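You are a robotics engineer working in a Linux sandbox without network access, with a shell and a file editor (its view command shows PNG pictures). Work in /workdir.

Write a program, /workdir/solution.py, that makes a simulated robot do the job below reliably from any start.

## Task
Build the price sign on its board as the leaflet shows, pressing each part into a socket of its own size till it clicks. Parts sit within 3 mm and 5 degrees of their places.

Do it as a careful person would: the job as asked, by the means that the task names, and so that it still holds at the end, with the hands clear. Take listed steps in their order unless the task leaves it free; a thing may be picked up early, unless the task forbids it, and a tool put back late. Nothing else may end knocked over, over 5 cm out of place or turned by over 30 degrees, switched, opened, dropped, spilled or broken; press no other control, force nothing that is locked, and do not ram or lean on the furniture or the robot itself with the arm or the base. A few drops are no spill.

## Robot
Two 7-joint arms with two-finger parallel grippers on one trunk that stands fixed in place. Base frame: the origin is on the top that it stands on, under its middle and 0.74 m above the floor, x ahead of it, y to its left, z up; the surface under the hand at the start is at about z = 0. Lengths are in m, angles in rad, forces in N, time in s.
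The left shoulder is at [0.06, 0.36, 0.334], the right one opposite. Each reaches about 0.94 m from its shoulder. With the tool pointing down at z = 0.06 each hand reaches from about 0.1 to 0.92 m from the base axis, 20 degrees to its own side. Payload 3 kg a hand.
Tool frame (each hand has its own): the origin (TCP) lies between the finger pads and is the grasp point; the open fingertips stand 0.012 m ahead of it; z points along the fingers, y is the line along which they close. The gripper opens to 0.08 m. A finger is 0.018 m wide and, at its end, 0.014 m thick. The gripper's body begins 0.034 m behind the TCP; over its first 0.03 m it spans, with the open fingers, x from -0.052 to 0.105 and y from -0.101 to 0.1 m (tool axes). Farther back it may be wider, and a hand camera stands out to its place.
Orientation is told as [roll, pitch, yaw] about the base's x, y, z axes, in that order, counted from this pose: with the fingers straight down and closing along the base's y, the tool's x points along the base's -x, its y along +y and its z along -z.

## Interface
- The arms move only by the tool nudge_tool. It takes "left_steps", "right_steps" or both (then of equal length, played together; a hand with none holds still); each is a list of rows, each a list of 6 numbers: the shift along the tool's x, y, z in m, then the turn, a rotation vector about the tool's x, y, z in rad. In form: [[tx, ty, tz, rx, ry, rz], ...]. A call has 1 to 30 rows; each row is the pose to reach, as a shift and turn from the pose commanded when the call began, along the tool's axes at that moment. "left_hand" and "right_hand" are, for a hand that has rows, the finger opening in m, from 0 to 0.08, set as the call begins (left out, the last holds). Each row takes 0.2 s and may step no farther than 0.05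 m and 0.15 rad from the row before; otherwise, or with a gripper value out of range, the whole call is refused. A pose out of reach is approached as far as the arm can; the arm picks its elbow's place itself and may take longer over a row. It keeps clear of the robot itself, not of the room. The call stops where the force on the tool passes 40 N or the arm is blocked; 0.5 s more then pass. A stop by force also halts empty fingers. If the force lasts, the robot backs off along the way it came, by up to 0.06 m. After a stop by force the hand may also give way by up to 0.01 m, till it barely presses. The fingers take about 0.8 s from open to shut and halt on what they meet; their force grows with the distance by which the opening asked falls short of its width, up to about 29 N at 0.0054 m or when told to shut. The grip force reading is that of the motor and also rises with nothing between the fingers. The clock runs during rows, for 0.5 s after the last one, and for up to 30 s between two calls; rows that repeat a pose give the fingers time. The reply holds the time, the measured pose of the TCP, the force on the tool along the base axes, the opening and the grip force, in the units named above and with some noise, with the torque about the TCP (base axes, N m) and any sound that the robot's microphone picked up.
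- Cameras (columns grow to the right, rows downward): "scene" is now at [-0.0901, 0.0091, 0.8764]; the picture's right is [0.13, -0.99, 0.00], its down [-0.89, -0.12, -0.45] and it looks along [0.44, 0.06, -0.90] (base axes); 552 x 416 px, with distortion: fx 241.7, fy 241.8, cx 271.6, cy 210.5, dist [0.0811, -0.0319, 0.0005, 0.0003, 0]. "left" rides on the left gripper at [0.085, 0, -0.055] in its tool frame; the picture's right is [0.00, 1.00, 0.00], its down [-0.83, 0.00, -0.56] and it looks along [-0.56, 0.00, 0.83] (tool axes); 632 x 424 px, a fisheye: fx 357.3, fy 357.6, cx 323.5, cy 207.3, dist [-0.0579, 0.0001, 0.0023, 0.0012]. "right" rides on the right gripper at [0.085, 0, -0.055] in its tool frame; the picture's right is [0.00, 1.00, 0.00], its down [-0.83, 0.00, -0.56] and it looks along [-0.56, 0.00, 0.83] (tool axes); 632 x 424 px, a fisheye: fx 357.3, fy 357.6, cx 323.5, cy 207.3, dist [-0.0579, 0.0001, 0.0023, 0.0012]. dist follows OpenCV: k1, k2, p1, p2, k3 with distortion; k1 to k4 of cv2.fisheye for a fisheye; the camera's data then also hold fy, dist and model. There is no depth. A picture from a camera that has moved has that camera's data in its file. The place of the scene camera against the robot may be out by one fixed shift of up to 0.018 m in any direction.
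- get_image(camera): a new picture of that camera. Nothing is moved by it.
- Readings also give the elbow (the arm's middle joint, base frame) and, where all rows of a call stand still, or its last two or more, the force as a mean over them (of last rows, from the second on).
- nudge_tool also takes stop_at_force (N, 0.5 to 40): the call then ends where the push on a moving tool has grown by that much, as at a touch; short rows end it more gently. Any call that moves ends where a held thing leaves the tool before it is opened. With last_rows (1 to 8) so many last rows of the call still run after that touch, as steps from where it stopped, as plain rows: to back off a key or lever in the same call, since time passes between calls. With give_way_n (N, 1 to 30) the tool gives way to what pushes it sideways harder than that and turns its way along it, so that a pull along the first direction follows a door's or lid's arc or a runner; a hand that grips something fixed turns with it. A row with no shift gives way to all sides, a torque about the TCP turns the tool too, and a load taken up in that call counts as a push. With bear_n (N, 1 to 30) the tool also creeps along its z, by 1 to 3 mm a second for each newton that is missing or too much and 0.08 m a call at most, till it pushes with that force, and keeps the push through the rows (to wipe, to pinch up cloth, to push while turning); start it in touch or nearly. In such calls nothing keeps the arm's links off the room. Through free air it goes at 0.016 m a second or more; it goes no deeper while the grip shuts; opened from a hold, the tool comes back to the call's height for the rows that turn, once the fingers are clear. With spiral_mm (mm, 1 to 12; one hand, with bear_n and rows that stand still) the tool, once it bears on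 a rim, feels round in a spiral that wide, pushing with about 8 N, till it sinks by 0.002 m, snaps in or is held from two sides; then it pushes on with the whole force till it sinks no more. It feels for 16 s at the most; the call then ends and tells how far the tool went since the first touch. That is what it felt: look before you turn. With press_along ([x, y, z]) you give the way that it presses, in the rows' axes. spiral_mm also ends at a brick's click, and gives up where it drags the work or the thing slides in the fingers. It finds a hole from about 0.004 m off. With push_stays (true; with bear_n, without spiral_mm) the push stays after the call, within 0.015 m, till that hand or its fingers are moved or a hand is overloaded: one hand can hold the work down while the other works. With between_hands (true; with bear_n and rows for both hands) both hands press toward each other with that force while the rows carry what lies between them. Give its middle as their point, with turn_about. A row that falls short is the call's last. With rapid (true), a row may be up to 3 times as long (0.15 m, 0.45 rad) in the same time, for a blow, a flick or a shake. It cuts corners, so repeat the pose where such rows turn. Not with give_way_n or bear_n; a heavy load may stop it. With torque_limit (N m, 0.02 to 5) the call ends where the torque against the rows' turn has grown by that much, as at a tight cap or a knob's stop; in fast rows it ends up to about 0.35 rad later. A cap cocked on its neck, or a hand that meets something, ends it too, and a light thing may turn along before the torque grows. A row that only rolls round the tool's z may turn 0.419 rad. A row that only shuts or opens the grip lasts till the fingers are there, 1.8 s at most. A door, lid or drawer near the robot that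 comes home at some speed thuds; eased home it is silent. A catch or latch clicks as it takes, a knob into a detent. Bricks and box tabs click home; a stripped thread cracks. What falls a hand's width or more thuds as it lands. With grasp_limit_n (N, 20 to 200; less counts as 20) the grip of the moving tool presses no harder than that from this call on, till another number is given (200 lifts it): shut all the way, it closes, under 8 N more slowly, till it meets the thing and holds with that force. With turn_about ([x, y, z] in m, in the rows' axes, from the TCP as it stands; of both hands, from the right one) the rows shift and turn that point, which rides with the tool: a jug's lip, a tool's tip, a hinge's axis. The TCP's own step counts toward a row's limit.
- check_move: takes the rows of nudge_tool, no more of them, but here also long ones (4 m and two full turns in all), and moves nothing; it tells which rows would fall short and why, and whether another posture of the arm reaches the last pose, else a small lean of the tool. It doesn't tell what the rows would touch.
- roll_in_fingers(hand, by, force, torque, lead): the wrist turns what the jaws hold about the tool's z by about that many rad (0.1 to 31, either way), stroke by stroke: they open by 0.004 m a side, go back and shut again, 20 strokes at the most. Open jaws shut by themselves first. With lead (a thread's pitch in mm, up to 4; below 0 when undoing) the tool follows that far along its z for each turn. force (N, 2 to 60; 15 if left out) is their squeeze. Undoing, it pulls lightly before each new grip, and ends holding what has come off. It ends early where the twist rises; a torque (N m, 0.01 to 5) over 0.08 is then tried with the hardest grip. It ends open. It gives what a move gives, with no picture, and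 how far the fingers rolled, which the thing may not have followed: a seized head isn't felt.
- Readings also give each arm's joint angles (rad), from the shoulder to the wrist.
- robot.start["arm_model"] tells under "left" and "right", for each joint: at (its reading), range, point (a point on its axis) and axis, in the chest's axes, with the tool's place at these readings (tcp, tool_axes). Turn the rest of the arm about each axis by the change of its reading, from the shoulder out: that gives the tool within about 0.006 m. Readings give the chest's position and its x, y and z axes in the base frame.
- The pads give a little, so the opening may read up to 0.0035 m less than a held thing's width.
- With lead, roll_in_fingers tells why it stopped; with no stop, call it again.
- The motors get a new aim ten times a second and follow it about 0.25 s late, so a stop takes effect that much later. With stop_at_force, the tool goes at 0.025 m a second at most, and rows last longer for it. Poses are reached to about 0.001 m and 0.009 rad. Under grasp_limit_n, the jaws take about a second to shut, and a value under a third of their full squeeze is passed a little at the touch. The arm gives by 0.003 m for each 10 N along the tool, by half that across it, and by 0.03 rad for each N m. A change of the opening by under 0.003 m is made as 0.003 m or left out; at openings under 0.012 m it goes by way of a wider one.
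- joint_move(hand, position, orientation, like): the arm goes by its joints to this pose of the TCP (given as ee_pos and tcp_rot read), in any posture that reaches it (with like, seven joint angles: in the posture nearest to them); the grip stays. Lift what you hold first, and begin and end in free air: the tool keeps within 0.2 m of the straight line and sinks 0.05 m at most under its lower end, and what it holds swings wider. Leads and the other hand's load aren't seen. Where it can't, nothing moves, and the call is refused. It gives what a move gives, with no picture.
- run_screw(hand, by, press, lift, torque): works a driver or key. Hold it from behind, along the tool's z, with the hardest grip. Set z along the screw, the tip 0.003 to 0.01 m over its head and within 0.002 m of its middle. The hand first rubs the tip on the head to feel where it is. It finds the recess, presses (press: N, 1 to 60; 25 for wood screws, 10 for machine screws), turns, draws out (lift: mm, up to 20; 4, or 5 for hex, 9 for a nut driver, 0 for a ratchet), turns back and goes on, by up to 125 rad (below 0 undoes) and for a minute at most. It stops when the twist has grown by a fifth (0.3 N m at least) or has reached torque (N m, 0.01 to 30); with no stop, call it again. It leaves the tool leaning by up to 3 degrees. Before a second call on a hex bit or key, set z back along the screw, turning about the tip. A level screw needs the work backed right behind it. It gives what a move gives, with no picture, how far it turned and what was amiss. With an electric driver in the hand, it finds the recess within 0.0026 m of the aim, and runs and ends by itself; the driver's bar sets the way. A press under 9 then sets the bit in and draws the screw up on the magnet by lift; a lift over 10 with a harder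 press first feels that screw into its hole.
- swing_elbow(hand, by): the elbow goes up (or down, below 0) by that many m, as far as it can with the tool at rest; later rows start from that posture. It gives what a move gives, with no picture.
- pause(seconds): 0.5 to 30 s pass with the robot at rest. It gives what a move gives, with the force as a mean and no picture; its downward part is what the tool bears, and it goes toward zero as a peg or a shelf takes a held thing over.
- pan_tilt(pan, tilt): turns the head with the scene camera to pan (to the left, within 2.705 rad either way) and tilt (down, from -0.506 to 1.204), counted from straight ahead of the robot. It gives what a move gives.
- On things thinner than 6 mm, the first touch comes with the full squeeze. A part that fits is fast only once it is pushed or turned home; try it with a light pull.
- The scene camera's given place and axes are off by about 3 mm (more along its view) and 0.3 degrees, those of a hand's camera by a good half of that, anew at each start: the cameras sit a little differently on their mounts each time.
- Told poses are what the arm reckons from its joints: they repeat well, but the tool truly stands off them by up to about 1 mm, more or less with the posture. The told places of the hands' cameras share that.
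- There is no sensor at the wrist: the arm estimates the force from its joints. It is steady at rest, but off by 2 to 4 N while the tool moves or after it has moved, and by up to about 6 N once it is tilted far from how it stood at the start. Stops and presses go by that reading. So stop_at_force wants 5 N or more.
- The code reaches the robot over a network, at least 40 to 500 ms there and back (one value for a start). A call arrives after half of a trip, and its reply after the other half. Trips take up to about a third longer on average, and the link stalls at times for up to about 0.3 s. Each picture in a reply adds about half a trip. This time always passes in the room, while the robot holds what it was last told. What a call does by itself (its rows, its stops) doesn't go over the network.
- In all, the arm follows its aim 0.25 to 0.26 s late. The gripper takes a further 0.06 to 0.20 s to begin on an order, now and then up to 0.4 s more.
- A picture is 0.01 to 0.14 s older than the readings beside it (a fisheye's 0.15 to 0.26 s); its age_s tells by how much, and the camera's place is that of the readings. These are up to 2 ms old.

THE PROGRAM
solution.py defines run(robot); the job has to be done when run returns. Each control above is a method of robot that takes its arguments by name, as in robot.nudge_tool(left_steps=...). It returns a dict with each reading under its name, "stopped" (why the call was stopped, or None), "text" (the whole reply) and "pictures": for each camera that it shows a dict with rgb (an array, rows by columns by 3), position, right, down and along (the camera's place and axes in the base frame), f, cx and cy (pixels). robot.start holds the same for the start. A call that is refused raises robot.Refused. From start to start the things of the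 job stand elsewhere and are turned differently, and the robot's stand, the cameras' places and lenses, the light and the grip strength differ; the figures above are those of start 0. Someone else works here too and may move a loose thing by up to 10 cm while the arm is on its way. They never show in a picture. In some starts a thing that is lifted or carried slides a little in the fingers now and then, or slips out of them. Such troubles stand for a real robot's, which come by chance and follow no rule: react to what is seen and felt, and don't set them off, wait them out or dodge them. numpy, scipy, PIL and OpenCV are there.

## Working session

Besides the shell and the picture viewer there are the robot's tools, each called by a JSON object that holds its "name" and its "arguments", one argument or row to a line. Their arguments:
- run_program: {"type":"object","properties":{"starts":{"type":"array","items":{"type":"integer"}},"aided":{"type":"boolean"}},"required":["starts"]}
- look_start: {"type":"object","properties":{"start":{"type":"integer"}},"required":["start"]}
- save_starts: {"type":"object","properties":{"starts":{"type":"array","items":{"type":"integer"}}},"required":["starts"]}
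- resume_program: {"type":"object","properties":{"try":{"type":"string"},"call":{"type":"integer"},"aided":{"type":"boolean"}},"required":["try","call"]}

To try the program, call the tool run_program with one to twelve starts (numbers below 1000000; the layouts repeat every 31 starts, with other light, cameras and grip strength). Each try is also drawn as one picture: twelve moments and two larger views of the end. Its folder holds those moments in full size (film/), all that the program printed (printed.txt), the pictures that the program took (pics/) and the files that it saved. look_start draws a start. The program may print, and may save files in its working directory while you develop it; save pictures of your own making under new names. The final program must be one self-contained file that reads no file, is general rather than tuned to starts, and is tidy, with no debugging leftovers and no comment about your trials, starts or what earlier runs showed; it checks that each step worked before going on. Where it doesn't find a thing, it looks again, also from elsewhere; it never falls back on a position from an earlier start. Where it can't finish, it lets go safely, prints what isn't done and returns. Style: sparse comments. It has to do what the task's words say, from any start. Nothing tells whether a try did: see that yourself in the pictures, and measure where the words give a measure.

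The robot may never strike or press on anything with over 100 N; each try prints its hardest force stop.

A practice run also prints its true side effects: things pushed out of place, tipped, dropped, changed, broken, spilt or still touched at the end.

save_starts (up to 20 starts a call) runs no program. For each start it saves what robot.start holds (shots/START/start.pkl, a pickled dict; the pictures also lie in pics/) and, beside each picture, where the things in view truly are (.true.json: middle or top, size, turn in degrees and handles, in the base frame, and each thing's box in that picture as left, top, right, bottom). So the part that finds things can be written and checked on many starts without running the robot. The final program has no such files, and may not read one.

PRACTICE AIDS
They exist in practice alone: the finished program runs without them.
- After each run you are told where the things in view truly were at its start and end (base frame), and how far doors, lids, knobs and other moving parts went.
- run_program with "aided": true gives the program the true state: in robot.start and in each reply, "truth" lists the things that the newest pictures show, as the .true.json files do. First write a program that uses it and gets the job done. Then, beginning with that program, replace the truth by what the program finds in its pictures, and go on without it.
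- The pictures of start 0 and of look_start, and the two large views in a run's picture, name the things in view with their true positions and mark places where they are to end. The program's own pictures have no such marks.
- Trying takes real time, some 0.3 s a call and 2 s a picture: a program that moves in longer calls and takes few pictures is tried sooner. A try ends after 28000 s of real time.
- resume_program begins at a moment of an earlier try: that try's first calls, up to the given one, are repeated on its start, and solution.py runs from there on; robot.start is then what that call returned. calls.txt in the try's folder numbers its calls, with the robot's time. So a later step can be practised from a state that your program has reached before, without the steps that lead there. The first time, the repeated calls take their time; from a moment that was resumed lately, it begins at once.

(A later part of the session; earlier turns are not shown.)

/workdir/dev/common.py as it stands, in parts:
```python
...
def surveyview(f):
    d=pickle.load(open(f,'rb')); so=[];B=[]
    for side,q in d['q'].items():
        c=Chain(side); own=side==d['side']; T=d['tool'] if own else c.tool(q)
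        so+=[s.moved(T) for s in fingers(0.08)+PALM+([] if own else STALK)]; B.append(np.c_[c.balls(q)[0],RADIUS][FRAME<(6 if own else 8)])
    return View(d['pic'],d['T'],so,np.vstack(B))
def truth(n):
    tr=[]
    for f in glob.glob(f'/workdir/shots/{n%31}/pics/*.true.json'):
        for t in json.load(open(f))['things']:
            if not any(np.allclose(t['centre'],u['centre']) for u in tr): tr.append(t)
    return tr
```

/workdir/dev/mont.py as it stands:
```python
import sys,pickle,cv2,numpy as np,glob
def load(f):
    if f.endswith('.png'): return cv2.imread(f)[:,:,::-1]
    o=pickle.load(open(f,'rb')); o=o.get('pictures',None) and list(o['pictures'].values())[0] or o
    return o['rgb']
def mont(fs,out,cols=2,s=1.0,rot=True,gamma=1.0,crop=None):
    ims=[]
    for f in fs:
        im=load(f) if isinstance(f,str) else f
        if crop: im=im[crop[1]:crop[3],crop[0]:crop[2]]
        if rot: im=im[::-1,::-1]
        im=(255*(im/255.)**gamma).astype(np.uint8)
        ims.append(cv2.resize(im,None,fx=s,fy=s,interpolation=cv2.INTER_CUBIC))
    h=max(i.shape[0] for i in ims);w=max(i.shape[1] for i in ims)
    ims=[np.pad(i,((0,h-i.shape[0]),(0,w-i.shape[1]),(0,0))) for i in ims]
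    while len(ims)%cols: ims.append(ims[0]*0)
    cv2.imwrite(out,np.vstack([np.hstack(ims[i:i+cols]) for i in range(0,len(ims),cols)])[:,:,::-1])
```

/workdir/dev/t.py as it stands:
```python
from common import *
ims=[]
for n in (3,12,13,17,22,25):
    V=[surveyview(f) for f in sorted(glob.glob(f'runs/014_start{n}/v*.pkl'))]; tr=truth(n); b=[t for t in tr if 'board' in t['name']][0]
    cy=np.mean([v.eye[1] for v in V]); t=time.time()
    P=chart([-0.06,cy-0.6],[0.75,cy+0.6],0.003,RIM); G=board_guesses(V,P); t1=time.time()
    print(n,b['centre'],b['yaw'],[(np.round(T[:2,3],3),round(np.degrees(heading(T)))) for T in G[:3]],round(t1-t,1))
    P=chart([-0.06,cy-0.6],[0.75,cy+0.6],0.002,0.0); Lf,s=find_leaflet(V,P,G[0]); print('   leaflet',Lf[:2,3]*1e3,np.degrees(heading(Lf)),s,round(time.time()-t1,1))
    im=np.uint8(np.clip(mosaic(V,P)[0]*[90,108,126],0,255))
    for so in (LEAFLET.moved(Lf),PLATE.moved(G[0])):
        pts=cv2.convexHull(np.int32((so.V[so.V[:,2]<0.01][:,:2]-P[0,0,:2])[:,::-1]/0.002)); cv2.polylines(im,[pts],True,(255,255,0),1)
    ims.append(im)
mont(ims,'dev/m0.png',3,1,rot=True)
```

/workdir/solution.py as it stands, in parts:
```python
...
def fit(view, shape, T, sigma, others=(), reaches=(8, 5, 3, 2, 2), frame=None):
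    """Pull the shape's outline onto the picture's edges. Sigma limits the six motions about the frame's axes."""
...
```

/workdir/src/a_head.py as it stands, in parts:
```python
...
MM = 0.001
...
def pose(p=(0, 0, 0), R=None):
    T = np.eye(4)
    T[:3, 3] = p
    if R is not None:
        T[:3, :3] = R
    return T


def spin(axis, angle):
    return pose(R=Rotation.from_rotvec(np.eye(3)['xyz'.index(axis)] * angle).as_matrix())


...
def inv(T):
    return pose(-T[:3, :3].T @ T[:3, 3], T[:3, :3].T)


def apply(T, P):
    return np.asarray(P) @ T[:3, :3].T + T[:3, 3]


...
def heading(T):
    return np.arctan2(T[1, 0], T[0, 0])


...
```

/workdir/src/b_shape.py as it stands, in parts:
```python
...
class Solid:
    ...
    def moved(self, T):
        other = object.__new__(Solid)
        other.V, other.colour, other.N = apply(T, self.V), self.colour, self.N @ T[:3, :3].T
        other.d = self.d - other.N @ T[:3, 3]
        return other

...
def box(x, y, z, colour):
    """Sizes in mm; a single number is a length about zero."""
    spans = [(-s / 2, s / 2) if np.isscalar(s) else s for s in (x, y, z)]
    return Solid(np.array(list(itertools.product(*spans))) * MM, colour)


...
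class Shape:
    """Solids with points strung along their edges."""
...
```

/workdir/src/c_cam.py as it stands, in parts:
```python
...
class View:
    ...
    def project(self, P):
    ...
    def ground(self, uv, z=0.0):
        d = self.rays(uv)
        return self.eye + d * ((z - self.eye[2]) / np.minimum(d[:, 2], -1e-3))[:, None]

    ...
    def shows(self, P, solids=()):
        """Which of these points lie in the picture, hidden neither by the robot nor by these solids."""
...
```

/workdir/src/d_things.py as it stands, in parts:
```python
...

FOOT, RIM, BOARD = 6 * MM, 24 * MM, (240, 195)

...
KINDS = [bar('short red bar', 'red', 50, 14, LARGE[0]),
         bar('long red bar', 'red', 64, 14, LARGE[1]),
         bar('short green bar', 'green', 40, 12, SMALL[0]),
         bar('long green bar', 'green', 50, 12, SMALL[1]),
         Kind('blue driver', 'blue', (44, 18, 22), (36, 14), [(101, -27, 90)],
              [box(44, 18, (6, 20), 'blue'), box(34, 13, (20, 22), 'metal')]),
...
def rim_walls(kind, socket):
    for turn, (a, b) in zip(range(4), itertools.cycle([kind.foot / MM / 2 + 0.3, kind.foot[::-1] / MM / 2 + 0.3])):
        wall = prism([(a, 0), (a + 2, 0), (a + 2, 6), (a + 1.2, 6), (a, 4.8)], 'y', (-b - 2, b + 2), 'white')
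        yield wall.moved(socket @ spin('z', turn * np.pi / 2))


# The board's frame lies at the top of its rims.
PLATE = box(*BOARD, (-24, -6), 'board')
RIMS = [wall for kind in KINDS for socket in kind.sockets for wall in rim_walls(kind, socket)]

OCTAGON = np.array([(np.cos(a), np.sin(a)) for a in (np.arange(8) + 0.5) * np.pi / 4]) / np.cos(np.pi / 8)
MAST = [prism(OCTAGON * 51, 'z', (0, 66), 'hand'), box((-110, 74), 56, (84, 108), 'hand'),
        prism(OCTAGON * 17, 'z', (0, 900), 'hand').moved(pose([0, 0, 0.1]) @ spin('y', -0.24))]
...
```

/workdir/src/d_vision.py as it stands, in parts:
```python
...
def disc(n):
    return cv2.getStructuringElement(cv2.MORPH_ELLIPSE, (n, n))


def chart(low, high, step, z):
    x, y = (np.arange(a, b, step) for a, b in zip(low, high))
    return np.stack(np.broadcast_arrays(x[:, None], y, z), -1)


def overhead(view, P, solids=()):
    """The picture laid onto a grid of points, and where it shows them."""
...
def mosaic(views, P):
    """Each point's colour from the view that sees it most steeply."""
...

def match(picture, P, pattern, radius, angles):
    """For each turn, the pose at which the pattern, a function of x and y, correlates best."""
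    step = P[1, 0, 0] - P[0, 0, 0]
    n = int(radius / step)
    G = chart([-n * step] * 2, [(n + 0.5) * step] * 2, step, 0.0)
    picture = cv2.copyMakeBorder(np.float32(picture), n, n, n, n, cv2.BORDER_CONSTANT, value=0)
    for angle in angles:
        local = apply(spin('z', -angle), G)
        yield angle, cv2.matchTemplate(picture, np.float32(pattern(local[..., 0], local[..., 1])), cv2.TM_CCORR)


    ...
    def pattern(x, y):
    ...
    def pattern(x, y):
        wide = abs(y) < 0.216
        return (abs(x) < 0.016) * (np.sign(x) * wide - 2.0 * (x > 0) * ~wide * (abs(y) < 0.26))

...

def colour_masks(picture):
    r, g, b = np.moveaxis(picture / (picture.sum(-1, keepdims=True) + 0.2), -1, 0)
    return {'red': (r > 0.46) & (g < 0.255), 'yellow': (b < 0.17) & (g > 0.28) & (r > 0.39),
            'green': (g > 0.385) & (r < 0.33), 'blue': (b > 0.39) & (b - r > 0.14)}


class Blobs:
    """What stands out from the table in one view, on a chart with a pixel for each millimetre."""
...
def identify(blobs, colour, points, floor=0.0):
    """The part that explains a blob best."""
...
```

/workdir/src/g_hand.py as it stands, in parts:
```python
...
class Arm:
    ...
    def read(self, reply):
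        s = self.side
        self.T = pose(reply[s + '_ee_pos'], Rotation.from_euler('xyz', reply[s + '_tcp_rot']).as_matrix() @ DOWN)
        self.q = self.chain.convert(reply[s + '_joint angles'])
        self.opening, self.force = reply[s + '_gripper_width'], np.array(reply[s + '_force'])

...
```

```bash
cd /workdir; python3 - <<'EOF'
s=open('src/d_vision.py').read()
a=s.index('def match('); b=s.index('def colour_masks')
s=s[:a]+'''def match(picture, P, pattern, radius, angle):
    """How well a pattern, a function of points in its own frame, fits at each place when turned by this angle."""
    step = P[1, 0, 0] - P[0, 0, 0]
    n = int(radius / step)
    inside, outside = pattern(apply(spin('z', -angle), chart([-n * step] * 2, [(n + 0.5) * step] * 2, step, 0.0)))
    picture = cv2.copyMakeBorder(np.float32(picture), n, n, n, n, cv2.BORDER_REPLICATE)
    return cv2.matchTemplate(picture, np.float32(inside / inside.sum() - outside / outside.sum()), cv2.TM_CCORR)


def peak(score, P, angle):
    return score.max(), pose(P[np.unravel_index(score.argmax(), score.shape)]) @ spin('z', angle)


def beyond(P, size):
    return (abs(P[..., :2]) - np.asarray(size) / 2).max(-1)


def board_guesses(views, P):
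    """Poses at which a dark plate with pale rims is seen, the best first."""
    picture, _ = mosaic(views, P)
    dark = np.clip(0.62 - cv2.erode(picture[..., 2], disc(5)), -0.2, 0.2)
    light = np.log(cv2.GaussianBlur(picture.max(2), (0, 0), 0.8) + 0.1)
    ridges = np.clip(light - cv2.blur(light, (7, 7)), -0.2, 0.4)

    def plate(G):
        out = beyond(G, BOARD)
        return (out < 0) * (1 + 2 * (out > -0.015)), (out > 0.004) & (out < 0.02)

    def rims(G):
        off = np.min([abs(beyond(apply(inv(S), G), kind.foot) - 1.3 * MM) for kind in KINDS for S in kind.sockets], axis=0)
        return off < 2 * MM, (off > 2 * MM) & (off < 8 * MM)

    found = [peak(match(dark, P, plate, 0.18, a) + match(ridges, P, rims, 0.18, a), P, a) for a in np.arange(0, 6.28, 0.05)]
    return [T for _, T in sorted(found, key=lambda f: -f[0])]


def find_leaflet(views, P, board):
    """The leaflet's pale lower edge against the blue table, at the bench where the board lies."""
    picture, shown = mosaic(views, P)
    pale = np.clip(np.log((picture[..., 0] + 0.05) / (picture[..., 2] + 0.05)) / 0.2, 0, 1) * (picture[..., 0] > 0.45) * shown

    def edge(G):
        strip = beyond(G - [0.008, 0, 0], (0.016, 0.432)) < 0
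        return strip, ~strip & (beyond(G, (0.032, 0.52)) < 0)

    near = (abs(P[..., 1] - board[1, 3]) < 0.35) & (P[..., 0] > board[0, 3])
    return max((peak(match(pale, P, edge, 0.27, a) * near, P, a) for a in np.arange(-0.3, 0.3, 0.012)), key=lambda f: f[0])


'''+s[b:]
open('src/d_vision.py','w').write(s)
s=open('src/d_things.py').read()
s=s.replace("FOOT, RIM, BOARD = 6 * MM, 24 * MM, (240, 195)","FOOT, RIM, BOARD = 6 * MM, 24 * MM, np.array([240, 195]) * MM").replace("PLATE = box(*BOARD, (-24, -6), 'board')","PLATE = box(*BOARD / MM, (-24, -6), 'board')")
s=s.replace("for wall in rim_walls(kind, socket)]\n","for wall in rim_walls(kind, socket)]\nRIM_TOPS = Shape(RIMS, 2 * MM, above=-3 * MM)\n")
open('src/d_things.py','w').write(s)
s=open('dev/t.py').read()
s=s.replace("Lf,s=find_leaflet","s,Lf=find_leaflet")
s=s.replace("    P=chart([-0.06,cy-0.6],[0.75,cy+0.6],0.002,0.0)","""    for v in V:
        if v.shows(G[0][None,:3,3]).all():
            for T in G[0],G[0]@spin('z',np.pi):
                f=fit(v,RIM_TOPS,T,[4e-3,4e-3,1e-3,1e-4,1e-4,0.03],v.solids,(4,3,2,2)); print('      ',round(f.score,2),f.count,f.T[:3,3]*1e3,np.degrees(heading(f.T)).round(1),end='')
            print()
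    t1=time.time()
    P=chart([-0.06,cy-0.6],[0.75,cy+0.6],0.002,0.0)""")
open('dev/t.py','w').write(s)
EOF
cd /workdir; PYTHONPATH=dev python3 dev/t.py
```

```text
Traceback (most recent call last):
  File "/workdir/dev/t.py", line 1, in <module>
    from common import *
  File "/workdir/dev/common.py", line 5, in <module>
    use(*sorted(f[:-3] for f in os.listdir('/workdir/src') if f.endswith('.py')))
    ~~~^^^^^^^^^^^^^^^^^^^^^^^^^^^^^^^^^^^^^^^^^^^^^^^^^^^^^^^^^^^^^^^^^^^^^^^^^^
  File "/workdir/dev/common.py", line 3, in use
    exec(compile(''.join(open(f'/workdir/src/{n}.py').read() for n in names),'src','exec'),globals())
    ~~~~^^^^^^^^^^^^^^^^^^^^^^^^^^^^^^^^^^^^^^^^^^^^^^^^^^^^^^^^^^^^^^^^^^^^^^^^^^^^^^^^^^^^^^^^^^^^^
  File "src", line 5, in <module>
ModuleNotFoundError: No module named 'cv2'
```

```bash
cd /workdir; python3 dev/t.py
```

```text
3 [0.325, 0.0, 0.012] -90.0 [(array([ 0.32, -0.  ]), -91), (array([0.33, 0.  ]), -88), (array([ 0.32, -0.  ]), -94)] 5.0
       0.95 709 [324.08  -2.14  25.27] -90.1       0.24 781 [323.67   1.85  23.71] 90.3
       0.89 789 [323.06  -2.24  24.8 ] -90.2       0.26 849 [321.67   2.23  23.53] 89.3
       0.92 942 [324.55  -1.97  24.48] -90.0       0.2 943 [322.57   2.05  23.69] 90.1
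       0.98 717 [322.62   2.13  24.3 ] -89.6       0.17 761 [324.79  -4.83  24.11] 89.5
       0.95 943 [323.57   0.49  24.05] -89.6       0.18 941 [323.26  -5.71  24.07] 90.4
       0.92 794 [322.4    0.74  24.38] -89.5       0.27 863 [321.64  -7.95  23.89] 90.5
       0.95 669 [323.68   0.72  27.08] -89.7       0.27 742 [324.46  -6.38  24.  ] 90.0
   leaflet [536.    -0.55] 1.5902773407317584e-14 0.86451435 2.0
12 [0.123, 0.677, 0.012] -16.0 [(array([0.12, 0.68]), -16), (array([0.12, 0.68]), -19), (array([0.12, 0.68]), -13)] 3.0
       0.93 892 [123.87 677.41  24.35] -16.0       0.19 890 [119.85 677.42  23.97] 163.2
       0.94 762 [122.52 677.69  22.72] -16.4       0.29 848 [117.54 680.12  23.8 ] 163.8
       0.93 960 [122.4  676.67  26.73] -16.0       0.17 952 [121.85 676.3   23.94] 162.8
       0.97 927 [120.89 675.77  23.25] -15.9       0.18 927 [123.38 674.15  24.16] 164.7
   leaflet [536.   603.32] 1.3750987083139932 0.87651944 1.7
13 [0.325, 0.0, 0.012] -90.0 [(array([0.32, 0.  ]), -91), (array([0.32, 0.  ]), -88), (array([ 0.32, -0.  ]), -94)] 2.9
       0.87 763 [324.79  -1.35  24.63] -90.0       0.26 755 [322.4    2.98  23.82] 90.0
       0.89 864 [321.65  -0.33  23.03] -90.0       0.27 883 [321.2    5.62  23.64] 90.0
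       0.92 940 [322.85  -0.71  23.54] -90.1       0.22 945 [322.39   2.94  23.63] 89.5
       0.95 769 [325.33  -0.94  23.68] -90.1       0.23 771 [322.12   4.58  24.68] 88.4
       0.94 933 [322.65   0.77  24.56] -90.0       0.23 942 [321.71   5.45  24.06] 89.7
       0.91 531 [323.27   1.7   24.6 ] -90.1       0.33 614 [321.74   6.73  24.12] 89.7
       0.93 413 [325.17   0.27  24.98] -90.1       0.25 473 [322.43   5.97  24.17] 90.7
   leaflet [544.    29.97] 0.6875493541570042 0.87766826 1.6
17 [0.276, 0.067, 0.012] -178.0 [(array([0.28, 0.07]), -177), (array([0.28, 0.07]), -180), (array([0.28, 0.07]), -174)] 3.1
       0.9 856 [276.01  65.27  24.47] -177.9       0.28 784 [282.53  69.45  23.97] 1.0
       0.84 832 [274.54  64.85  24.43] -177.9       0.28 752 [280.99  71.48  24.23] 1.1
       0.93 892 [274.21  65.14  24.79] -177.9       0.23 887 [280.1   66.07  24.25] 4.4
       0.97 768 [276.17  66.7   23.99] -178.1       0.2 851 [280.89  67.93  24.3 ] 2.4
       0.95 910 [274.73  67.07  23.01] -178.0       0.21 891 [280.65  67.88  24.27] 2.7
       0.88 835 [276.4   65.74  24.34] -178.0       0.28 878 [282.22  66.22  24.58] 2.4
   leaflet [536.     2.78] 1.5902773407317584e-14 0.8688682 1.5
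22 [0.372, 0.336, 0.012] 4.0 [(array([0.37, 0.34]), 3), (array([0.37, 0.34]), 6), (array([0.37, 0.33]), 0)] 3.1
       0.94 891 [371.32 334.75  24.06] 4.2       0.2 969 [374.13 334.85  24.25] -175.7
       0.92 946 [370.92 335.23  25.23] 4.3       0.22 962 [373.38 335.14  23.83] -177.4
       0.93 666 [371.59 335.02  25.05] 4.2       0.17 547 [372.08 335.78  24.17] -178.1
       0.92 930 [369.88 335.11  24.65] 4.4       0.2 934 [371.91 334.15  23.98] -177.3
       0.96 478 [370.56 335.45  23.88] 4.2       0.33 425 [365.54 336.86  23.77] -177.0
   leaflet [540.   234.47] -0.6875493541569725 0.89692307 1.7
25 [0.324, 0.111, 0.012] -90.0 [(array([0.32, 0.11]), -91), (array([0.32, 0.11]), -88), (array([0.32, 0.11]), -85)] 2.9
       0.91 621 [325.2  109.59  25.33] -89.8       0.23 583 [322.24 114.07  23.73] 89.3
       0.87 857 [322.18 110.69  24.25] -89.8       0.22 843 [321.92 116.02  23.55] 89.3
       0.84 948 [323.46 110.4   23.85] -89.7       0.16 948 [322.9  110.93  24.35] 90.4
       0.9 891 [324.63 108.35  25.57] -90.0       0.18 849 [325.2  113.31  23.43] 89.0
       0.96 924 [322.12 111.21  25.2 ] -89.6       0.23 939 [322.72 106.51  24.07] 89.3
   leaflet [538.    77.12] -0.6875493541569725 0.83210564 1.5
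```

```bash
cd /workdir; cat > dev/t2.py <<'EOF'
from common import *
for n in [int(a) for a in sys.argv[1:]]:
    V=[surveyview(f) for f in sorted(glob.glob(f'runs/014_start{n}/v*.pkl'))]; tr=truth(n); b=[t for t in tr if 'board' in t['name']][0]
    B=pose([*b['centre'][:2],RIM])@spin('z',np.radians(b['yaw'])); out=[]; t=time.time()
    for i,v in enumerate(V):
        c=v.ground([v.size/2])[0]
        bl=Blobs(v,c,0.25,MAST+[box(250,205,(-24,2),'x').moved(B)]); t1=time.time()
        for colour,pts,whole in bl:
            p=identify(bl,colour,pts); m=pts.mean(0)
            u=min(tr,key=lambda u:np.linalg.norm(np.array(u['centre'][:2])-m[:2])); d=np.linalg.norm(np.array(u['centre'][:2])-m[:2])
            if m[0]>0.53 and d>0.02 and (p is None or p.score<0.3): continue
            out.append((u['name']+str(u['centre']) if d<0.02 else '?'+str(np.round(m[:2],2)),i,colour,len(pts),whole,None if p is None else (p.kind.name,round(p.score,2),np.round((apply(p.T,p.kind.middle)-u['centre'])*1e3,1).tolist() if d<0.02 else '',round(p.T[2,2],1),round(np.degrees(heading(p.T))))))
    print(n,time.time()-t)
    for o in sorted(out,key=lambda o:o[:2]): print('  ',*o)
EOF
python3 dev/t2.py 3
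```

```text
3 6.054147720336914
   ?[ 0.22 -0.31] 4 blue 120 True None
   ?[ 0.22 -0.34] 6 blue 110 True ('blue driver', np.float64(0.11), '', np.float64(0.0), -97)
   ?[ 0.23 -0.33] 6 black 505 True None
   ?[ 0.23 -0.33] 7 black 289 True None
   ?[ 0.31 -0.57] 6 black 550 True None
   ?[ 0.39 -0.56] 6 black 475 True None
   ?[ 0.46 -0.19] 5 black 3107 True ('visor', np.float64(0.61), '', np.float64(-0.2), -158)
   ?[ 0.46 -0.19] 6 black 3417 True ('visor', np.float64(0.92), '', np.float64(-0.2), 22)
   ?[ 0.57 -0.15] 5 black 3269 True ('visor', np.float64(0.38), '', np.float64(-0.2), 91)
   ?[ 0.66 -0.14] 5 black 5054 True ('visor', np.float64(0.33), '', np.float64(-0.2), -102)
   ?[0.13 0.03] 4 black 3189 True ('visor', np.float64(0.28), '', np.float64(-0.2), -122)
   ?[0.14 0.03] 3 black 3126 True ('visor', np.float64(0.58), '', np.float64(-0.2), -122)
   ?[0.14 0.6 ] 0 black 597 True None
   ?[0.66 0.12] 2 black 5290 True ('visor', np.float64(0.33), '', np.float64(-0.2), 80)
   long green bar[0.18, -0.174, 0.006] 4 green 601 True ('long green bar', np.float64(0.86), [-1.6, 0.1, -0.0], np.float64(-0.0), 14)
   long green bar[0.18, -0.174, 0.006] 7 green 716 True ('long green bar', np.float64(0.52), [-1.1, -0.4, -0.0], np.float64(0.0), 14)
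   long green bar[0.313, -0.291, 0.006] 5 green 550 True ('long green bar', np.float64(0.83), [1.1, 1.1, -0.0], np.float64(0.0), -121)
   long green bar[0.313, -0.291, 0.006] 6 green 564 True ('long green bar', np.float64(0.73), [-0.2, -0.2, -0.0], np.float64(-0.0), -122)
   long green bar[0.313, -0.291, 0.006] 7 green 577 True ('long green bar', np.float64(0.8), [-0.7, 1.3, 0.0], np.float64(-0.0), -122)
   long green bar[0.368, -0.212, 0.006] 4 green 624 True ('long green bar', np.float64(0.62), [-1.3, 2.5, -0.0], np.float64(0.0), -169)
   long green bar[0.368, -0.212, 0.006] 5 green 604 True ('long green bar', np.float64(0.75), [1.0, 0.7, -0.0], np.float64(-0.0), -169)
   long green bar[0.368, -0.212, 0.006] 6 green 616 True ('long green bar', np.float64(0.75), [-0.2, 0.2, -0.0], np.float64(-0.0), -169)
   long green bar[0.49, -0.113, 0.006] 5 green 607 True ('long green bar', np.float64(0.8), [0.3, 0.7, -0.0], np.float64(0.0), -11)
   long red bar[0.382, 0.187, 0.007] 2 red 902 True ('long red bar', np.float64(0.68), [0.9, -1.7, -0.0], np.float64(-0.0), 62)
   long red bar[0.382, 0.187, 0.007] 3 red 879 True ('long red bar', np.float64(0.83), [0.1, -2.1, -0.0], np.float64(0.0), 62)
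   long red bar[0.435, 0.34, 0.007] 1 red 891 True ('long red bar', np.float64(0.76), [-0.1, -0.7, -0.0], np.float64(-0.0), -148)
   long red bar[0.435, 0.34, 0.007] 2 red 856 True ('long red bar', np.float64(0.74), [0.3, -1.5, -0.0], np.float64(0.0), -148)
   long red bar[0.487, 0.026, 0.007] 2 red 898 True ('long red bar', np.float64(0.71), [0.4, -1.3, 0.0], np.float64(0.0), -90)
   long red bar[0.487, 0.026, 0.007] 5 red 883 True ('long red bar', np.float64(0.7), [-0.7, 1.3, 0.0], np.float64(0.0), -89)
   long red bar[0.562, 0.274, 0.007] 1 red 950 False ('long red bar', np.float64(0.36), [0.1, -1.1, -0.0], np.float64(0.0), -159)
   long red bar[0.562, 0.274, 0.007] 2 red 863 True ('long red bar', np.float64(0.8), [0.4, -1.2, 0.0], np.float64(-0.0), -159)
   short green bar[0.316, -0.158, 0.006] 4 green 487 True ('short green bar', np.float64(0.69), [-2.0, 1.8, -0.0], np.float64(-0.0), -161)
   short green bar[0.316, -0.158, 0.006] 5 green 433 True ('short green bar', np.float64(0.76), [0.4, 0.4, 0.0], np.float64(-0.0), -160)
   short green bar[0.415, -0.349, 0.006] 5 green 465 True ('short green bar', np.float64(0.8), [1.4, 2.0, -0.0], np.float64(-0.0), -82)
   short green bar[0.415, -0.349, 0.006] 6 green 467 True ('short green bar', np.float64(0.81), [0.2, 0.5, 0.0], np.float64(-0.0), -83)
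   short green bar[0.463, -0.042, 0.006] 2 green 555 True ('short green bar', np.float64(0.52), [0.2, -1.2, -0.0], np.float64(0.0), -167)
   short green bar[0.463, -0.042, 0.006] 5 green 478 True ('short green bar', np.float64(0.79), [-0.4, 1.1, -0.0], np.float64(-0.0), -167)
   short red bar[0.15, 0.197, 0.007] 0 red 657 True ('short red bar', np.float64(0.64), [-1.1, -0.3, -0.0], np.float64(-0.0), -42)
   short red bar[0.15, 0.197, 0.007] 0 black 544 True None
   short red bar[0.15, 0.197, 0.007] 3 red 654 True ('short red bar', np.float64(0.7), [-0.3, -1.6, 0.0], np.float64(0.0), -41)
   short red bar[0.303, 0.183, 0.007] 2 red 650 True ('short red bar', np.float64(0.72), [0.4, -1.5, -0.0], np.float64(-0.0), 23)
   short red bar[0.303, 0.183, 0.007] 3 red 644 True ('short red bar', np.float64(0.79), [-0.5, -1.9, -0.0], np.float64(0.0), 23)
   short red bar[0.319, 0.316, 0.007] 0 red 779 True ('short red bar', np.float64(0.55), [-0.2, -1.4, -0.0], np.float64(0.0), -122)
   short red bar[0.319, 0.316, 0.007] 1 red 598 True ('short red bar', np.float64(0.71), [-0.0, -1.1, 0.0], np.float64(-0.0), -122)
   short red bar[0.319, 0.316, 0.007] 2 red 655 True ('short red bar', np.float64(0.66), [1.0, -2.3, -0.0], np.float64(-0.0), -122)
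   short red bar[0.319, 0.316, 0.007] 3 red 410 False ('short red bar', np.float64(0.27), [-4.0, -8.4, -0.0], np.float64(-0.0), -123)
   yellow dot[0.424, 0.275, 0.007] 1 yellow 192 True ('yellow dot', np.float64(0.36), [-0.8, -0.5, -0.0], np.float64(0.0), -166)
   yellow dot[0.424, 0.275, 0.007] 2 yellow 170 True ('yellow dot', np.float64(0.53), [0.4, -1.3, -0.0], np.float64(0.0), -165)
```

```bash
cd /workdir; cat dev/probe3.py; cat runs/013_start3/log.txt | cut -c1-900 | tail -12; sed -n 8,40p runs/012_start3/log.txt | cut -c1-330
```

```text
def tell(tag, arm, o):
    ex = [l for l in o['text'].split('\n') if not l.startswith(('time', 'left_', 'right_', 'chest', 'head', 'left joints', 'right joints', 'stops so'))]
    print(f"{o['time']:.1f} {tag}: p", arm.T[:3, 3] * 1e3, 'F', arm.force, o[arm.side + '_ft_torque'], 'w', round(arm.opening * 1e3, 1), o['stopped'], ex, [k for k in o if not k.startswith(('left', 'right', 'chest', 'head'))] if ex else '')
def run(robot):
    robot = Logged(robot)
    L, R = Arm(robot, 'left'), Arm(robot, 'right'); L.other, R.other = R, L
    def row(dz, n=3, **k):
        o = R.call('nudge_tool', right_steps=[[0, 0, dz, 0, 0, 0]] * n, **k); tell(f'{dz} {k}', R, o); return o
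    row(0.003)
    row(0.0, bear_n=8, n=10)
    row(0.0, bear_n=25, spiral_mm=3)
    row(0.0)
    row(0.0, opening=None) if 0 else None
    row(0.0, right_hand=0.022, n=4)
    row(-0.03)
    row(0.0, right_hand=0.004, n=6)
    row(0.018)
    row(0.0, bear_n=5, n=10)
    for i in range(9):
        o = row(0.001)
        if R.force[2] > 30: break
    row(-0.03)
7 [13] nudge_tool {'right_steps': '6 rows to [0. 0. 0. 0. 0. 0.]', 'right_hand': 0.004} -> t=62.9 p=[241.9  64.3  69. ] q=[ 0.51  0.36  0.57 -2.49 -0.53  2.75 -0.03] F=[-0.6, 0.4, -0.9] w=0.0044 g=0.1 
8 [14] nudge_tool {'right_steps': '3 rows to [ 0.  0. 18.  0.  0.  0.]'} -> t=64.1 p=[242.3  64.2  50.8] q=[ 0.56  0.42  0.51 -2.47 -0.59  2.78  0.02] F=[-1.1, -0.8, 1.5] w=0.0044 g=0.0 
9 [16] nudge_tool {'right_steps': '10 rows to [0. 0. 0. 0. 0. 0.]', 'bear_n': 5} -> t=66.8 p=[241.9  64.2  48.3] q=[ 0.57  0.42  0.5  -2.47 -0.6   2.79  0.03] F=[-0.1, -2.2, 6.5] w=0.0044 g=0.0 
10 [17] nudge_tool {'right_steps': '3 rows to [0. 0. 1. 0. 0. 0.]'} -> t=68.1 p=[241.9  64.2  48.3] q=[ 0.57  0.42  0.5  -2.47 -0.6   2.79  0.03] F=[-0.5, -3.8, 9.8] w=0.0044 g=0.1 
11 [19] nudge_tool {'right_steps': '3 rows to [0. 0. 1. 0. 0. 0.]'} -> t=69.4 p=[241.8  64.3  48.3] q=[ 0.57  0.42  0.5  -2.47 -0.6   2.79  0.03] F=[-1.0, -4.6, 12.8] w=0.0044 g=0.1 
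12 [20] nudge_tool {'right_steps': '3 rows to [0. 0. 1. 0. 0. 0.]'} -> t=70.7 p=[241.9  64.3  48.3] q=[ 0.57  0.42  0.5  -2.47 -0.6   2.79  0.03] F=[-1.2, -2.4, 14.4] w=0.0044 g=0.0 
13 [21] nudge_tool {'right_steps': '3 rows to [0. 0. 1. 0. 0. 0.]'} -> t=72.0 p=[241.9  64.4  48.3] q=[ 0.57  0.42  0.5  -2.47 -0.6   2.79  0.03] F=[-2.0, -3.9, 18.2] w=0.0044 g=0.1 
14 [22] nudge_tool {'right_steps': '3 rows to [0. 0. 1. 0. 0. 0.]'} -> t=73.3 p=[241.9  64.4  48.3] q=[ 0.57  0.42  0.5  -2.47 -0.6   2.79  0.03] F=[-2.3, -4.6, 20.7] w=0.0044 g=0.1 
15 [24] nudge_tool {'right_steps': '3 rows to [0. 0. 1. 0. 0. 0.]'} -> t=74.6 p=[242.   64.4  48.3] q=[ 0.57  0.42  0.5  -2.47 -0.61  2.79  0.03] F=[-2.1, -5.3, 23.5] w=0.0044 g=0.1 
16 [26] nudge_tool {'right_steps': '3 rows to [0. 0. 1. 0. 0. 0.]'} -> t=75.9 p=[242.1  64.6  48.3] q=[ 0.57  0.42  0.5  -2.47 -0.61  2.79  0.03] F=[-2.9, -6.8, 27.4] w=0.0044 g=0.1 
17 [28] nudge_tool {'right_steps': '3 rows to [0. 0. 1. 0. 0. 0.]'} -> t=77.2 p=[242.3  64.7  48.2] q=[ 0.57  0.42  0.5  -2.47 -0.61  2.79  0.03] F=[-3.4, -7.8, 31.0] w=0.0044 g=0.1 
18 [29] nudge_tool {'right_steps': '3 rows to [  0.   0. -30.   0.   0.   0.]'} -> t=78.5 p=[242.2  63.9  68.5] q=[ 0.51  0.37  0.57 -2.49 -0.53  2.75 -0.03] F=[1.1, 1.4, -1.4] w=0.0044 g=0.0 
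8 [15] get_image {'camera': 'right'} ->  
9 [17] joint_move {'hand': 'right', 'position': [0.35, -0.3, 0.25], 'like': [-0.14, -0.76, 0.39, -2.94, 0.33, 2.19, -0.05], 'orientation': [0.0, 0.0, -0.0]} -> t=13.2 p=[ 349.5 -300.   249.9] q=[-0.12 -0.76  0.37 -2.94  0.31  2.19 -0.04] F=[0.2, 0.7, 0.7] w=0.0799 g=0.1 
10 [20] joint_move {'hand': 'left', 'position': [0.303, 0.183, 0.107], 'like': [0.37, -0.37, -1.27, -2.97, -0.91, 2.69, -0.02], 'orientation': [0.0, 0.0, -0.0]} -> t=16.4 p=[302.8 183.1 107.1] q=[ 0.34 -0.34 -1.23 -2.97 -0.87  2.71 -0.05] F=[1.2, 0.2, 1.5] w=0.0799 g=0.1 
11 [21] get_image {'camera': 'left'} ->  
12 [24] joint_move {'hand': 'left', 'position': [0.2978, 0.1943, 0.064], 'like': [0.86, -0.42, -1.84, -2.91, -1.31, 2.73, 1.46], 'orientation': [-0.0, 0.0, -1.1706]} -> t=19.6 p=[298.  194.2  63.9] q=[ 0.88 -0.4  -1.85 -2.92 -1.31  2.75  1.46] F=[0.1, -1.2, 0.6] w=0.0799 g=0.0 
13 [25] nudge_tool {'left_steps': '1 rows to [0. 0. 0. 0. 0. 0.]', 'left_hand': 0.058} -> t=21.0 p=[298.  194.1  63.9] q=[ 0.88 -0.4  -1.85 -2.92 -1.31  2.75  1.46] F=[0.1, -1.3, 0.6] w=0.0581 g=0.0 
14 [27] get_image {'camera': 'left'} ->  
15 [28] nudge_tool {'left_steps': '3 rows to [-0. -0. 50.  0. -0.  0.]'} -> t=22.5 p=[297.5 193.9  14. ] q=[ 1.18 -0.6  -2.21 -2.8  -1.67  2.67  1.72] F=[-0.1, 0.0, 1.8] w=0.0581 g=0.1 
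16 [30] nudge_tool {'left_steps': '7 rows to [0. 0. 0. 0. 0. 0.]', 'left_hand': 0.0} -> t=25.0 p=[297.5 193.9  13.8] q=[ 1.18 -0.6  -2.21 -2.8  -1.67  2.67  1.72] F=[-0.3, 0.0, 1.6] w=0.0333 g=28.5 
17 [32] nudge_tool {'left_steps': '3 rows to [  0.  -0. -50.   0.   0.   0.]'} -> t=26.3 p=[297.  194.1  64. ] q=[ 0.9  -0.36 -1.86 -2.92 -1.27  2.78  1.44] F=[0.6, -0.4, 0.9] w=0.0333 g=29.6 
18 [34] get_image {'camera': 'left'} ->  
REFUSED joint_move {'hand': 'left', 'position': [0.3845, 0.1067, 0.1497], 'like': [0.97, 0.61, -1.23, -2.53, -0.6, 2.27, 2.36], 'orientation': [-0.0, -1.0854, -2.1708]} it found no way there; nothing moved
19 [39] joint_move {'hand': 'left', 'position': [0.3845, 0.1067, 0.1497], 'like': [0.38, 0.27, -0.67, -2.49, -0.97, 2.0, 2.62], 'orientation': [-0.0, -1.0854, -2.1708]} -> t=30.0 p=[384.8 106.8 150.1] q=[ 0.38  0.27 -0.67 -2.49 -0.97  2.01  2.62] F=[0.3, -1.6, 2.9] w=0.0333 g=29.0 
20 [40] nudge_tool {'right_steps': '1 rows to [0. 0. 0. 0. 0. 0.]', 'right_hand': 0.024} -> t=31.5 p=[ 349.6 -300.   249.8] q=[-0.12 -0.76  0.37 -2.94  0.31  2.19 -0.03] F=[0.7, 1.2, 0.0] w=0.0241 g=0.1 
21 [44] joint_move {'hand': 'right', 'position': [0.3639, 0.0765, 0.204], 'like': [-0.05, 0.12, 0.91, -2.54, -0.65, 3.09, -1.07], 'orientation': [-0.4854, -0.0, 2.5416]} -> t=33.8 p=[363.9  76.3 204.3] q=[-0.04  0.12  0.9  -2.54 -0.64  3.09 -1.09] F=[2.3, 1.7, 0.0] w=0.0241 g=0.1 
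22 [45] get_image {'camera': 'right'} ->  
23 [47] nudge_tool {'right_steps': '4 rows to [ 0.65 -0.48 39.99  5.4  -2.66 -8.24]'} -> t=35.6 p=[375.5  92.  168.8] q=[ 0.29  0.27  0.52 -2.41 -1.04  3.11 -0.75] F=[1.6, 0.6, 0.7] w=0.0241 g=0.0 
24 [50] nudge_tool {'right_steps': '5 rows to [0. 0. 0. 0. 0. 0.]', 'right_hand': 0.0} -> t=37.9 p=[375.5  91.8 168.8] q=[ 0.29  0.27  0.52 -2.42 -1.04  3.11 -0.76] F=[1.3, -0.2, 0.5] w=0.0133 g=29.0 
25 [52] nudge_tool {'left_steps': '3 rows to [0. 0. 0. 0. 0. 0.]', 'left_hand': 0.046} -> t=39.5 p=[384.8 106.8 150.1] q=[ 0.38  0.27 -0.67 -2.49 -0.97  2.01  2.62] F=[0.3, -1.5, 2.9] w=0.0462 g=0.0 
26 [53] nudge_tool {'right_steps': '2 rows to [  0.   0. -40.   0.   0.   0.]'} -> t=40.7 p=[364.5  76.2 204.5] q=[-0.05  0.12  0.91 -2.55 -0.62  3.09 -1.11] F=[2.0, 1.8, 0.9] w=0.0133 g=28.8 
27 [55] get_image {'camera': 'right'} ->  
28 [59] joint_move {'hand': 'left', 'position': [0.35, 0.35, 0.2], 'like': [0.73, -0.88, -0.94, -2.97, -0.84, 2.16, 0.56], 'orientation': [-0.0, 0.0, 0.0]} -> t=44.8 p=[350.1 350.3 200.3] q=[ 0.68 -0.84 -0.89 -2.98 -0.79  2.19  0.52] F=[0.1, -1.0, 0.8] w=0.0462 g=0.1 
29 [62] joint_move {'hand': 'right', 'position': [0.2431, 0.0657, 0.074], 'like': [0.49, 0.36, 0.59, -2.49, -0.51, 2.74, -0.05], 'orientation': [0.0058, -0.0013, 1.57]} -> t=47.1 p=[242.5  66.2  74. ] q=[ 0.5   0.36  0.59 -2.48 -0.51  2.74 -0.04] F=[1.5, -0.2, 1.3] w=0.0133 g=28.8 
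30 [63] get_image {'camera': 'right'} ->  
31 [65] nudge_tool {'right_steps': '3 rows to [ 0.03 -0.15 26.    0.   -0.   -0.  ]'} -> t=48.9 p=[242.8  65.7  47.4] q=[ 0.57  0.43  0.5  -2.46 -0.6   2.78  0.03] F=[0.5, 0.1, 2.7] w=0.0133 g=29.0 
32 [67] get_image {'camera': 'right'} ->  
33 [68] nudge_tool {'right_steps': '3 rows to [ 0.   -0.01  2.   -0.   -0.   -0.  ]'} -> t=50.6 p=[243.2  65.4  45.8] q=[ 0.57  0.43  0.49 -2.46 -0.61  2.79  0.03] F=[0.2, 0.0, 2.6] w=0.0133 g=28.9 
34 [70] nudge_tool {'right_steps': '3 rows to [ 0.   -0.02  3.    0.    0.    0.  ]'} -> t=51.9 p=[243.2  65.4  43.9] q=[ 0.58  0.44  0.49 -2.46 -0.62  2.79  0.04] F=[0.3, -1.5, 5.0] w=0.0133 g=28.7 
35 [72] nudge_tool {'right_steps': '3 rows to [ 0.   -0.01  2.    0.    0.    0.  ]'} -> t=53.2 p=[243.3  65.4  43.9] q=[ 0.58  0.44  0.49 -2.46 -0.62  2.79  0.04] F=[-0.7, -5.9, 12.3] w=0.0133 g=29.3 
36 [73] nudge_tool {'right_steps': '3 rows to [ 0.   -0.01  2.    0.    0.    0.  ]'} -> t=54.5 p=[243.2  65.4  43.9] q=[ 0.58  0.44  0.48 -2.46 -0.62  2.79  0.04] F=[-1.7, -7.9, 18.1] w=0.0133 g=29.2 
37 [75] nudge_tool {'right_steps': '3 rows to [-0.34  0.13  5.94 -3.79 -3.3   3.01]'} -> t=55.8 p=[243.3  65.7  42.5] q=[ 0.58  0.44  0.48 -2.46 -0.62  2.8   0.04] F=[-3.8, -12.6, 32.1] w=0.0133 g=29.5 
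38 [77] nudge_tool {'right_steps': '3 rows to [-0.01  0.23  3.54 -0.81  4.74 -4.96]'} -> t=56.9 p=[242.9  65.5  39.8] q=[ 0.57  0.45  0.48 -2.46 -0.62  2.8   0.03] F=[-4.3, -11.4, 22.8] w=0.0133 g=29.2 stopped in row 3 (right hand): the force on the tool passed its limit at 40 N (the readings are from after the stop); the comman
39 [78] nudge_tool {'right_steps': '3 rows to [-0.23 -0.15 -0.66  5.21  2.71  1.04]'} -> t=58.2 p=[242.8  65.4  40.6] q=[ 0.58  0.45  0.48 -2.46 -0.62  2.79  0.04] F=[0.2, -0.1, 0.0] w=0.0133 g=29.5  stops so far: 1, the hardest at 40 N
```

```bash
cd /workdir; cat > dev/t3.py <<'EOF'
from common import *
ims=[]
for n,i,c in ((3,6,[0.22,-0.33,0.01]),(3,7,[0.22,-0.33,0.01]),(3,6,[0.46,-0.19,0.01]),(3,5,[0.46,-0.19,0.01])):
    v=surveyview(f'runs/014_start{n}/v00{i}.pkl'); u=v.project(np.array(c)).astype(int)
    ims.append(np.uint8(v.rgb[max(u[1]-50,0):u[1]+50,max(u[0]-50,0):u[0]+50]))
mont(ims,'dev/m0.png',4,4,rot=False,gamma=0.6)
EOF
python3 dev/t3.py; ls runs/00[4-9]_start3 runs/01[01]_start3 | tr '\n' ' '
```

```text
runs/004_start3: calls.txt film film.png pics printed.txt snap000.pkl snap001.pkl snap002.pkl snap003.pkl snap004.pkl snap005.pkl snap006.pkl snap007.pkl snap008.pkl snap009.pkl snap010.pkl snap011.pkl snap012.pkl snap013.pkl snap014.pkl snap015.pkl snap016.pkl snap017.pkl snap018.pkl snap019.pkl solution.py  runs/005_start3: calls.txt film film.png pics printed.txt snap000.pkl snap001.pkl snap002.pkl snap003.pkl snap004.pkl snap005.pkl snap006.pkl snap007.pkl snap008.pkl snap009.pkl snap010.pkl snap011.pkl snap012.pkl snap013.pkl snap014.pkl snap015.pkl solution.py  runs/006_start3: calls.txt film film.png pics printed.txt solution.py  runs/007_start3: calls.txt film film.png pics printed.txt snap000.pkl snap001.pkl snap002.pkl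 snap003.pkl snap004.pkl snap005.pkl snap006.pkl snap007.pkl snap008.pkl snap009.pkl snap010.pkl solution.py  runs/008_start3: calls.txt film film.png pics printed.txt solution.py v000_pole.pkl  runs/009_start3: calls.txt film film.png pics printed.txt solution.py v000_pole.pkl v001_pole.pkl v002_pole.pkl v003_leaf.pkl v004_leaf.pkl v005_board.pkl v006_board.pkl v007_board.pkl v008_board.pkl v009_board.pkl v010_board.pkl  runs/010_start3: calls.txt film film.png log.txt pics printed.txt solution.py v000_board.pkl v001_board.pkl  runs/011_start3: calls.txt film film.png log.txt out.pkl pics printed.txt solution.py 
```

View /workdir/dev/m0.png

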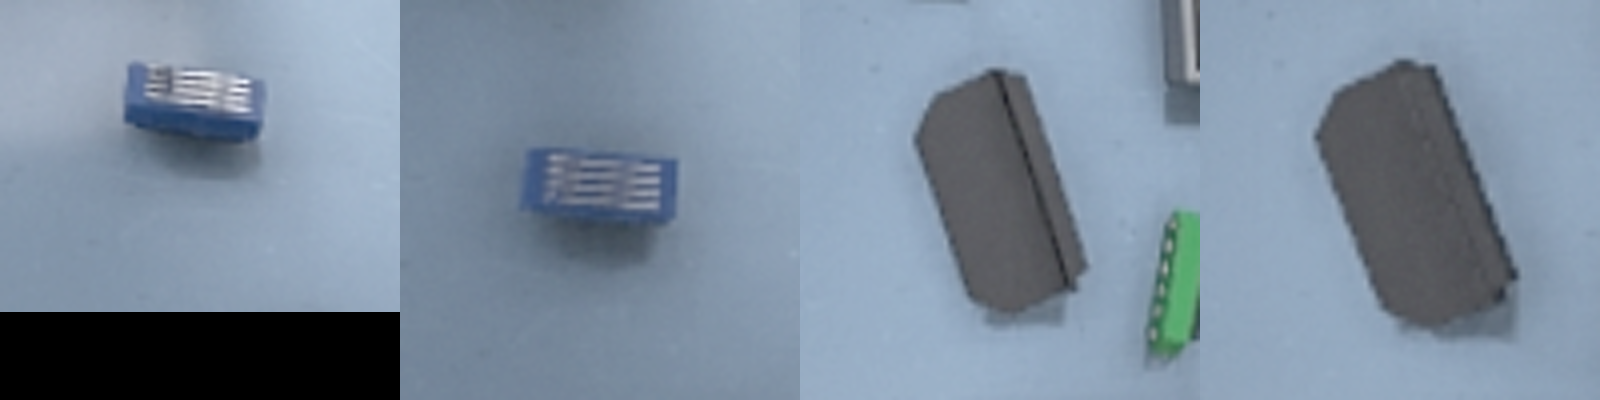

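```bash
cd /workdir; cat > dev/t3.py <<'EOF'
from common import *
ims=[]
D={3:(0.22,-0.325),12:(0.295,0.265),13:(0.475,-0.255),17:(0.45,-0.17),22:(0.51,0.19),25:(0.38,-0.12)}
for n,c in D.items():
    V=[surveyview(f) for f in sorted(glob.glob(f'runs/014_start{n}/v*.pkl'))]; c=np.array([*c,0.01]); row=[]
    V=sorted([v for v in V if v.shows(c[None])[0]],key=lambda v:np.linalg.norm(v.eye-c))[:3]
    for k in range(3):
        v=V[min(k,len(V)-1)]
        P=chart(c[:2]-0.07,c[:2]+0.07,MM,0.009); pic,_=overhead(v,P); pic=cv2.GaussianBlur(pic,(0,0),0.8)
        r,g,b=np.moveaxis(pic/(pic.sum(-1,keepdims=True)+0.2),-1,0)
        row+=[np.uint8(np.clip(pic*[90,108,126],0,255)),np.uint8(np.clip(np.stack([(b-r)*1200]*3,-1),0,255)//30*30)]
    ims+=row
mont(ims,'dev/m0.png',6,1.7,rot=False)
EOF
python3 dev/t3.py
```

```text
(no output)
```

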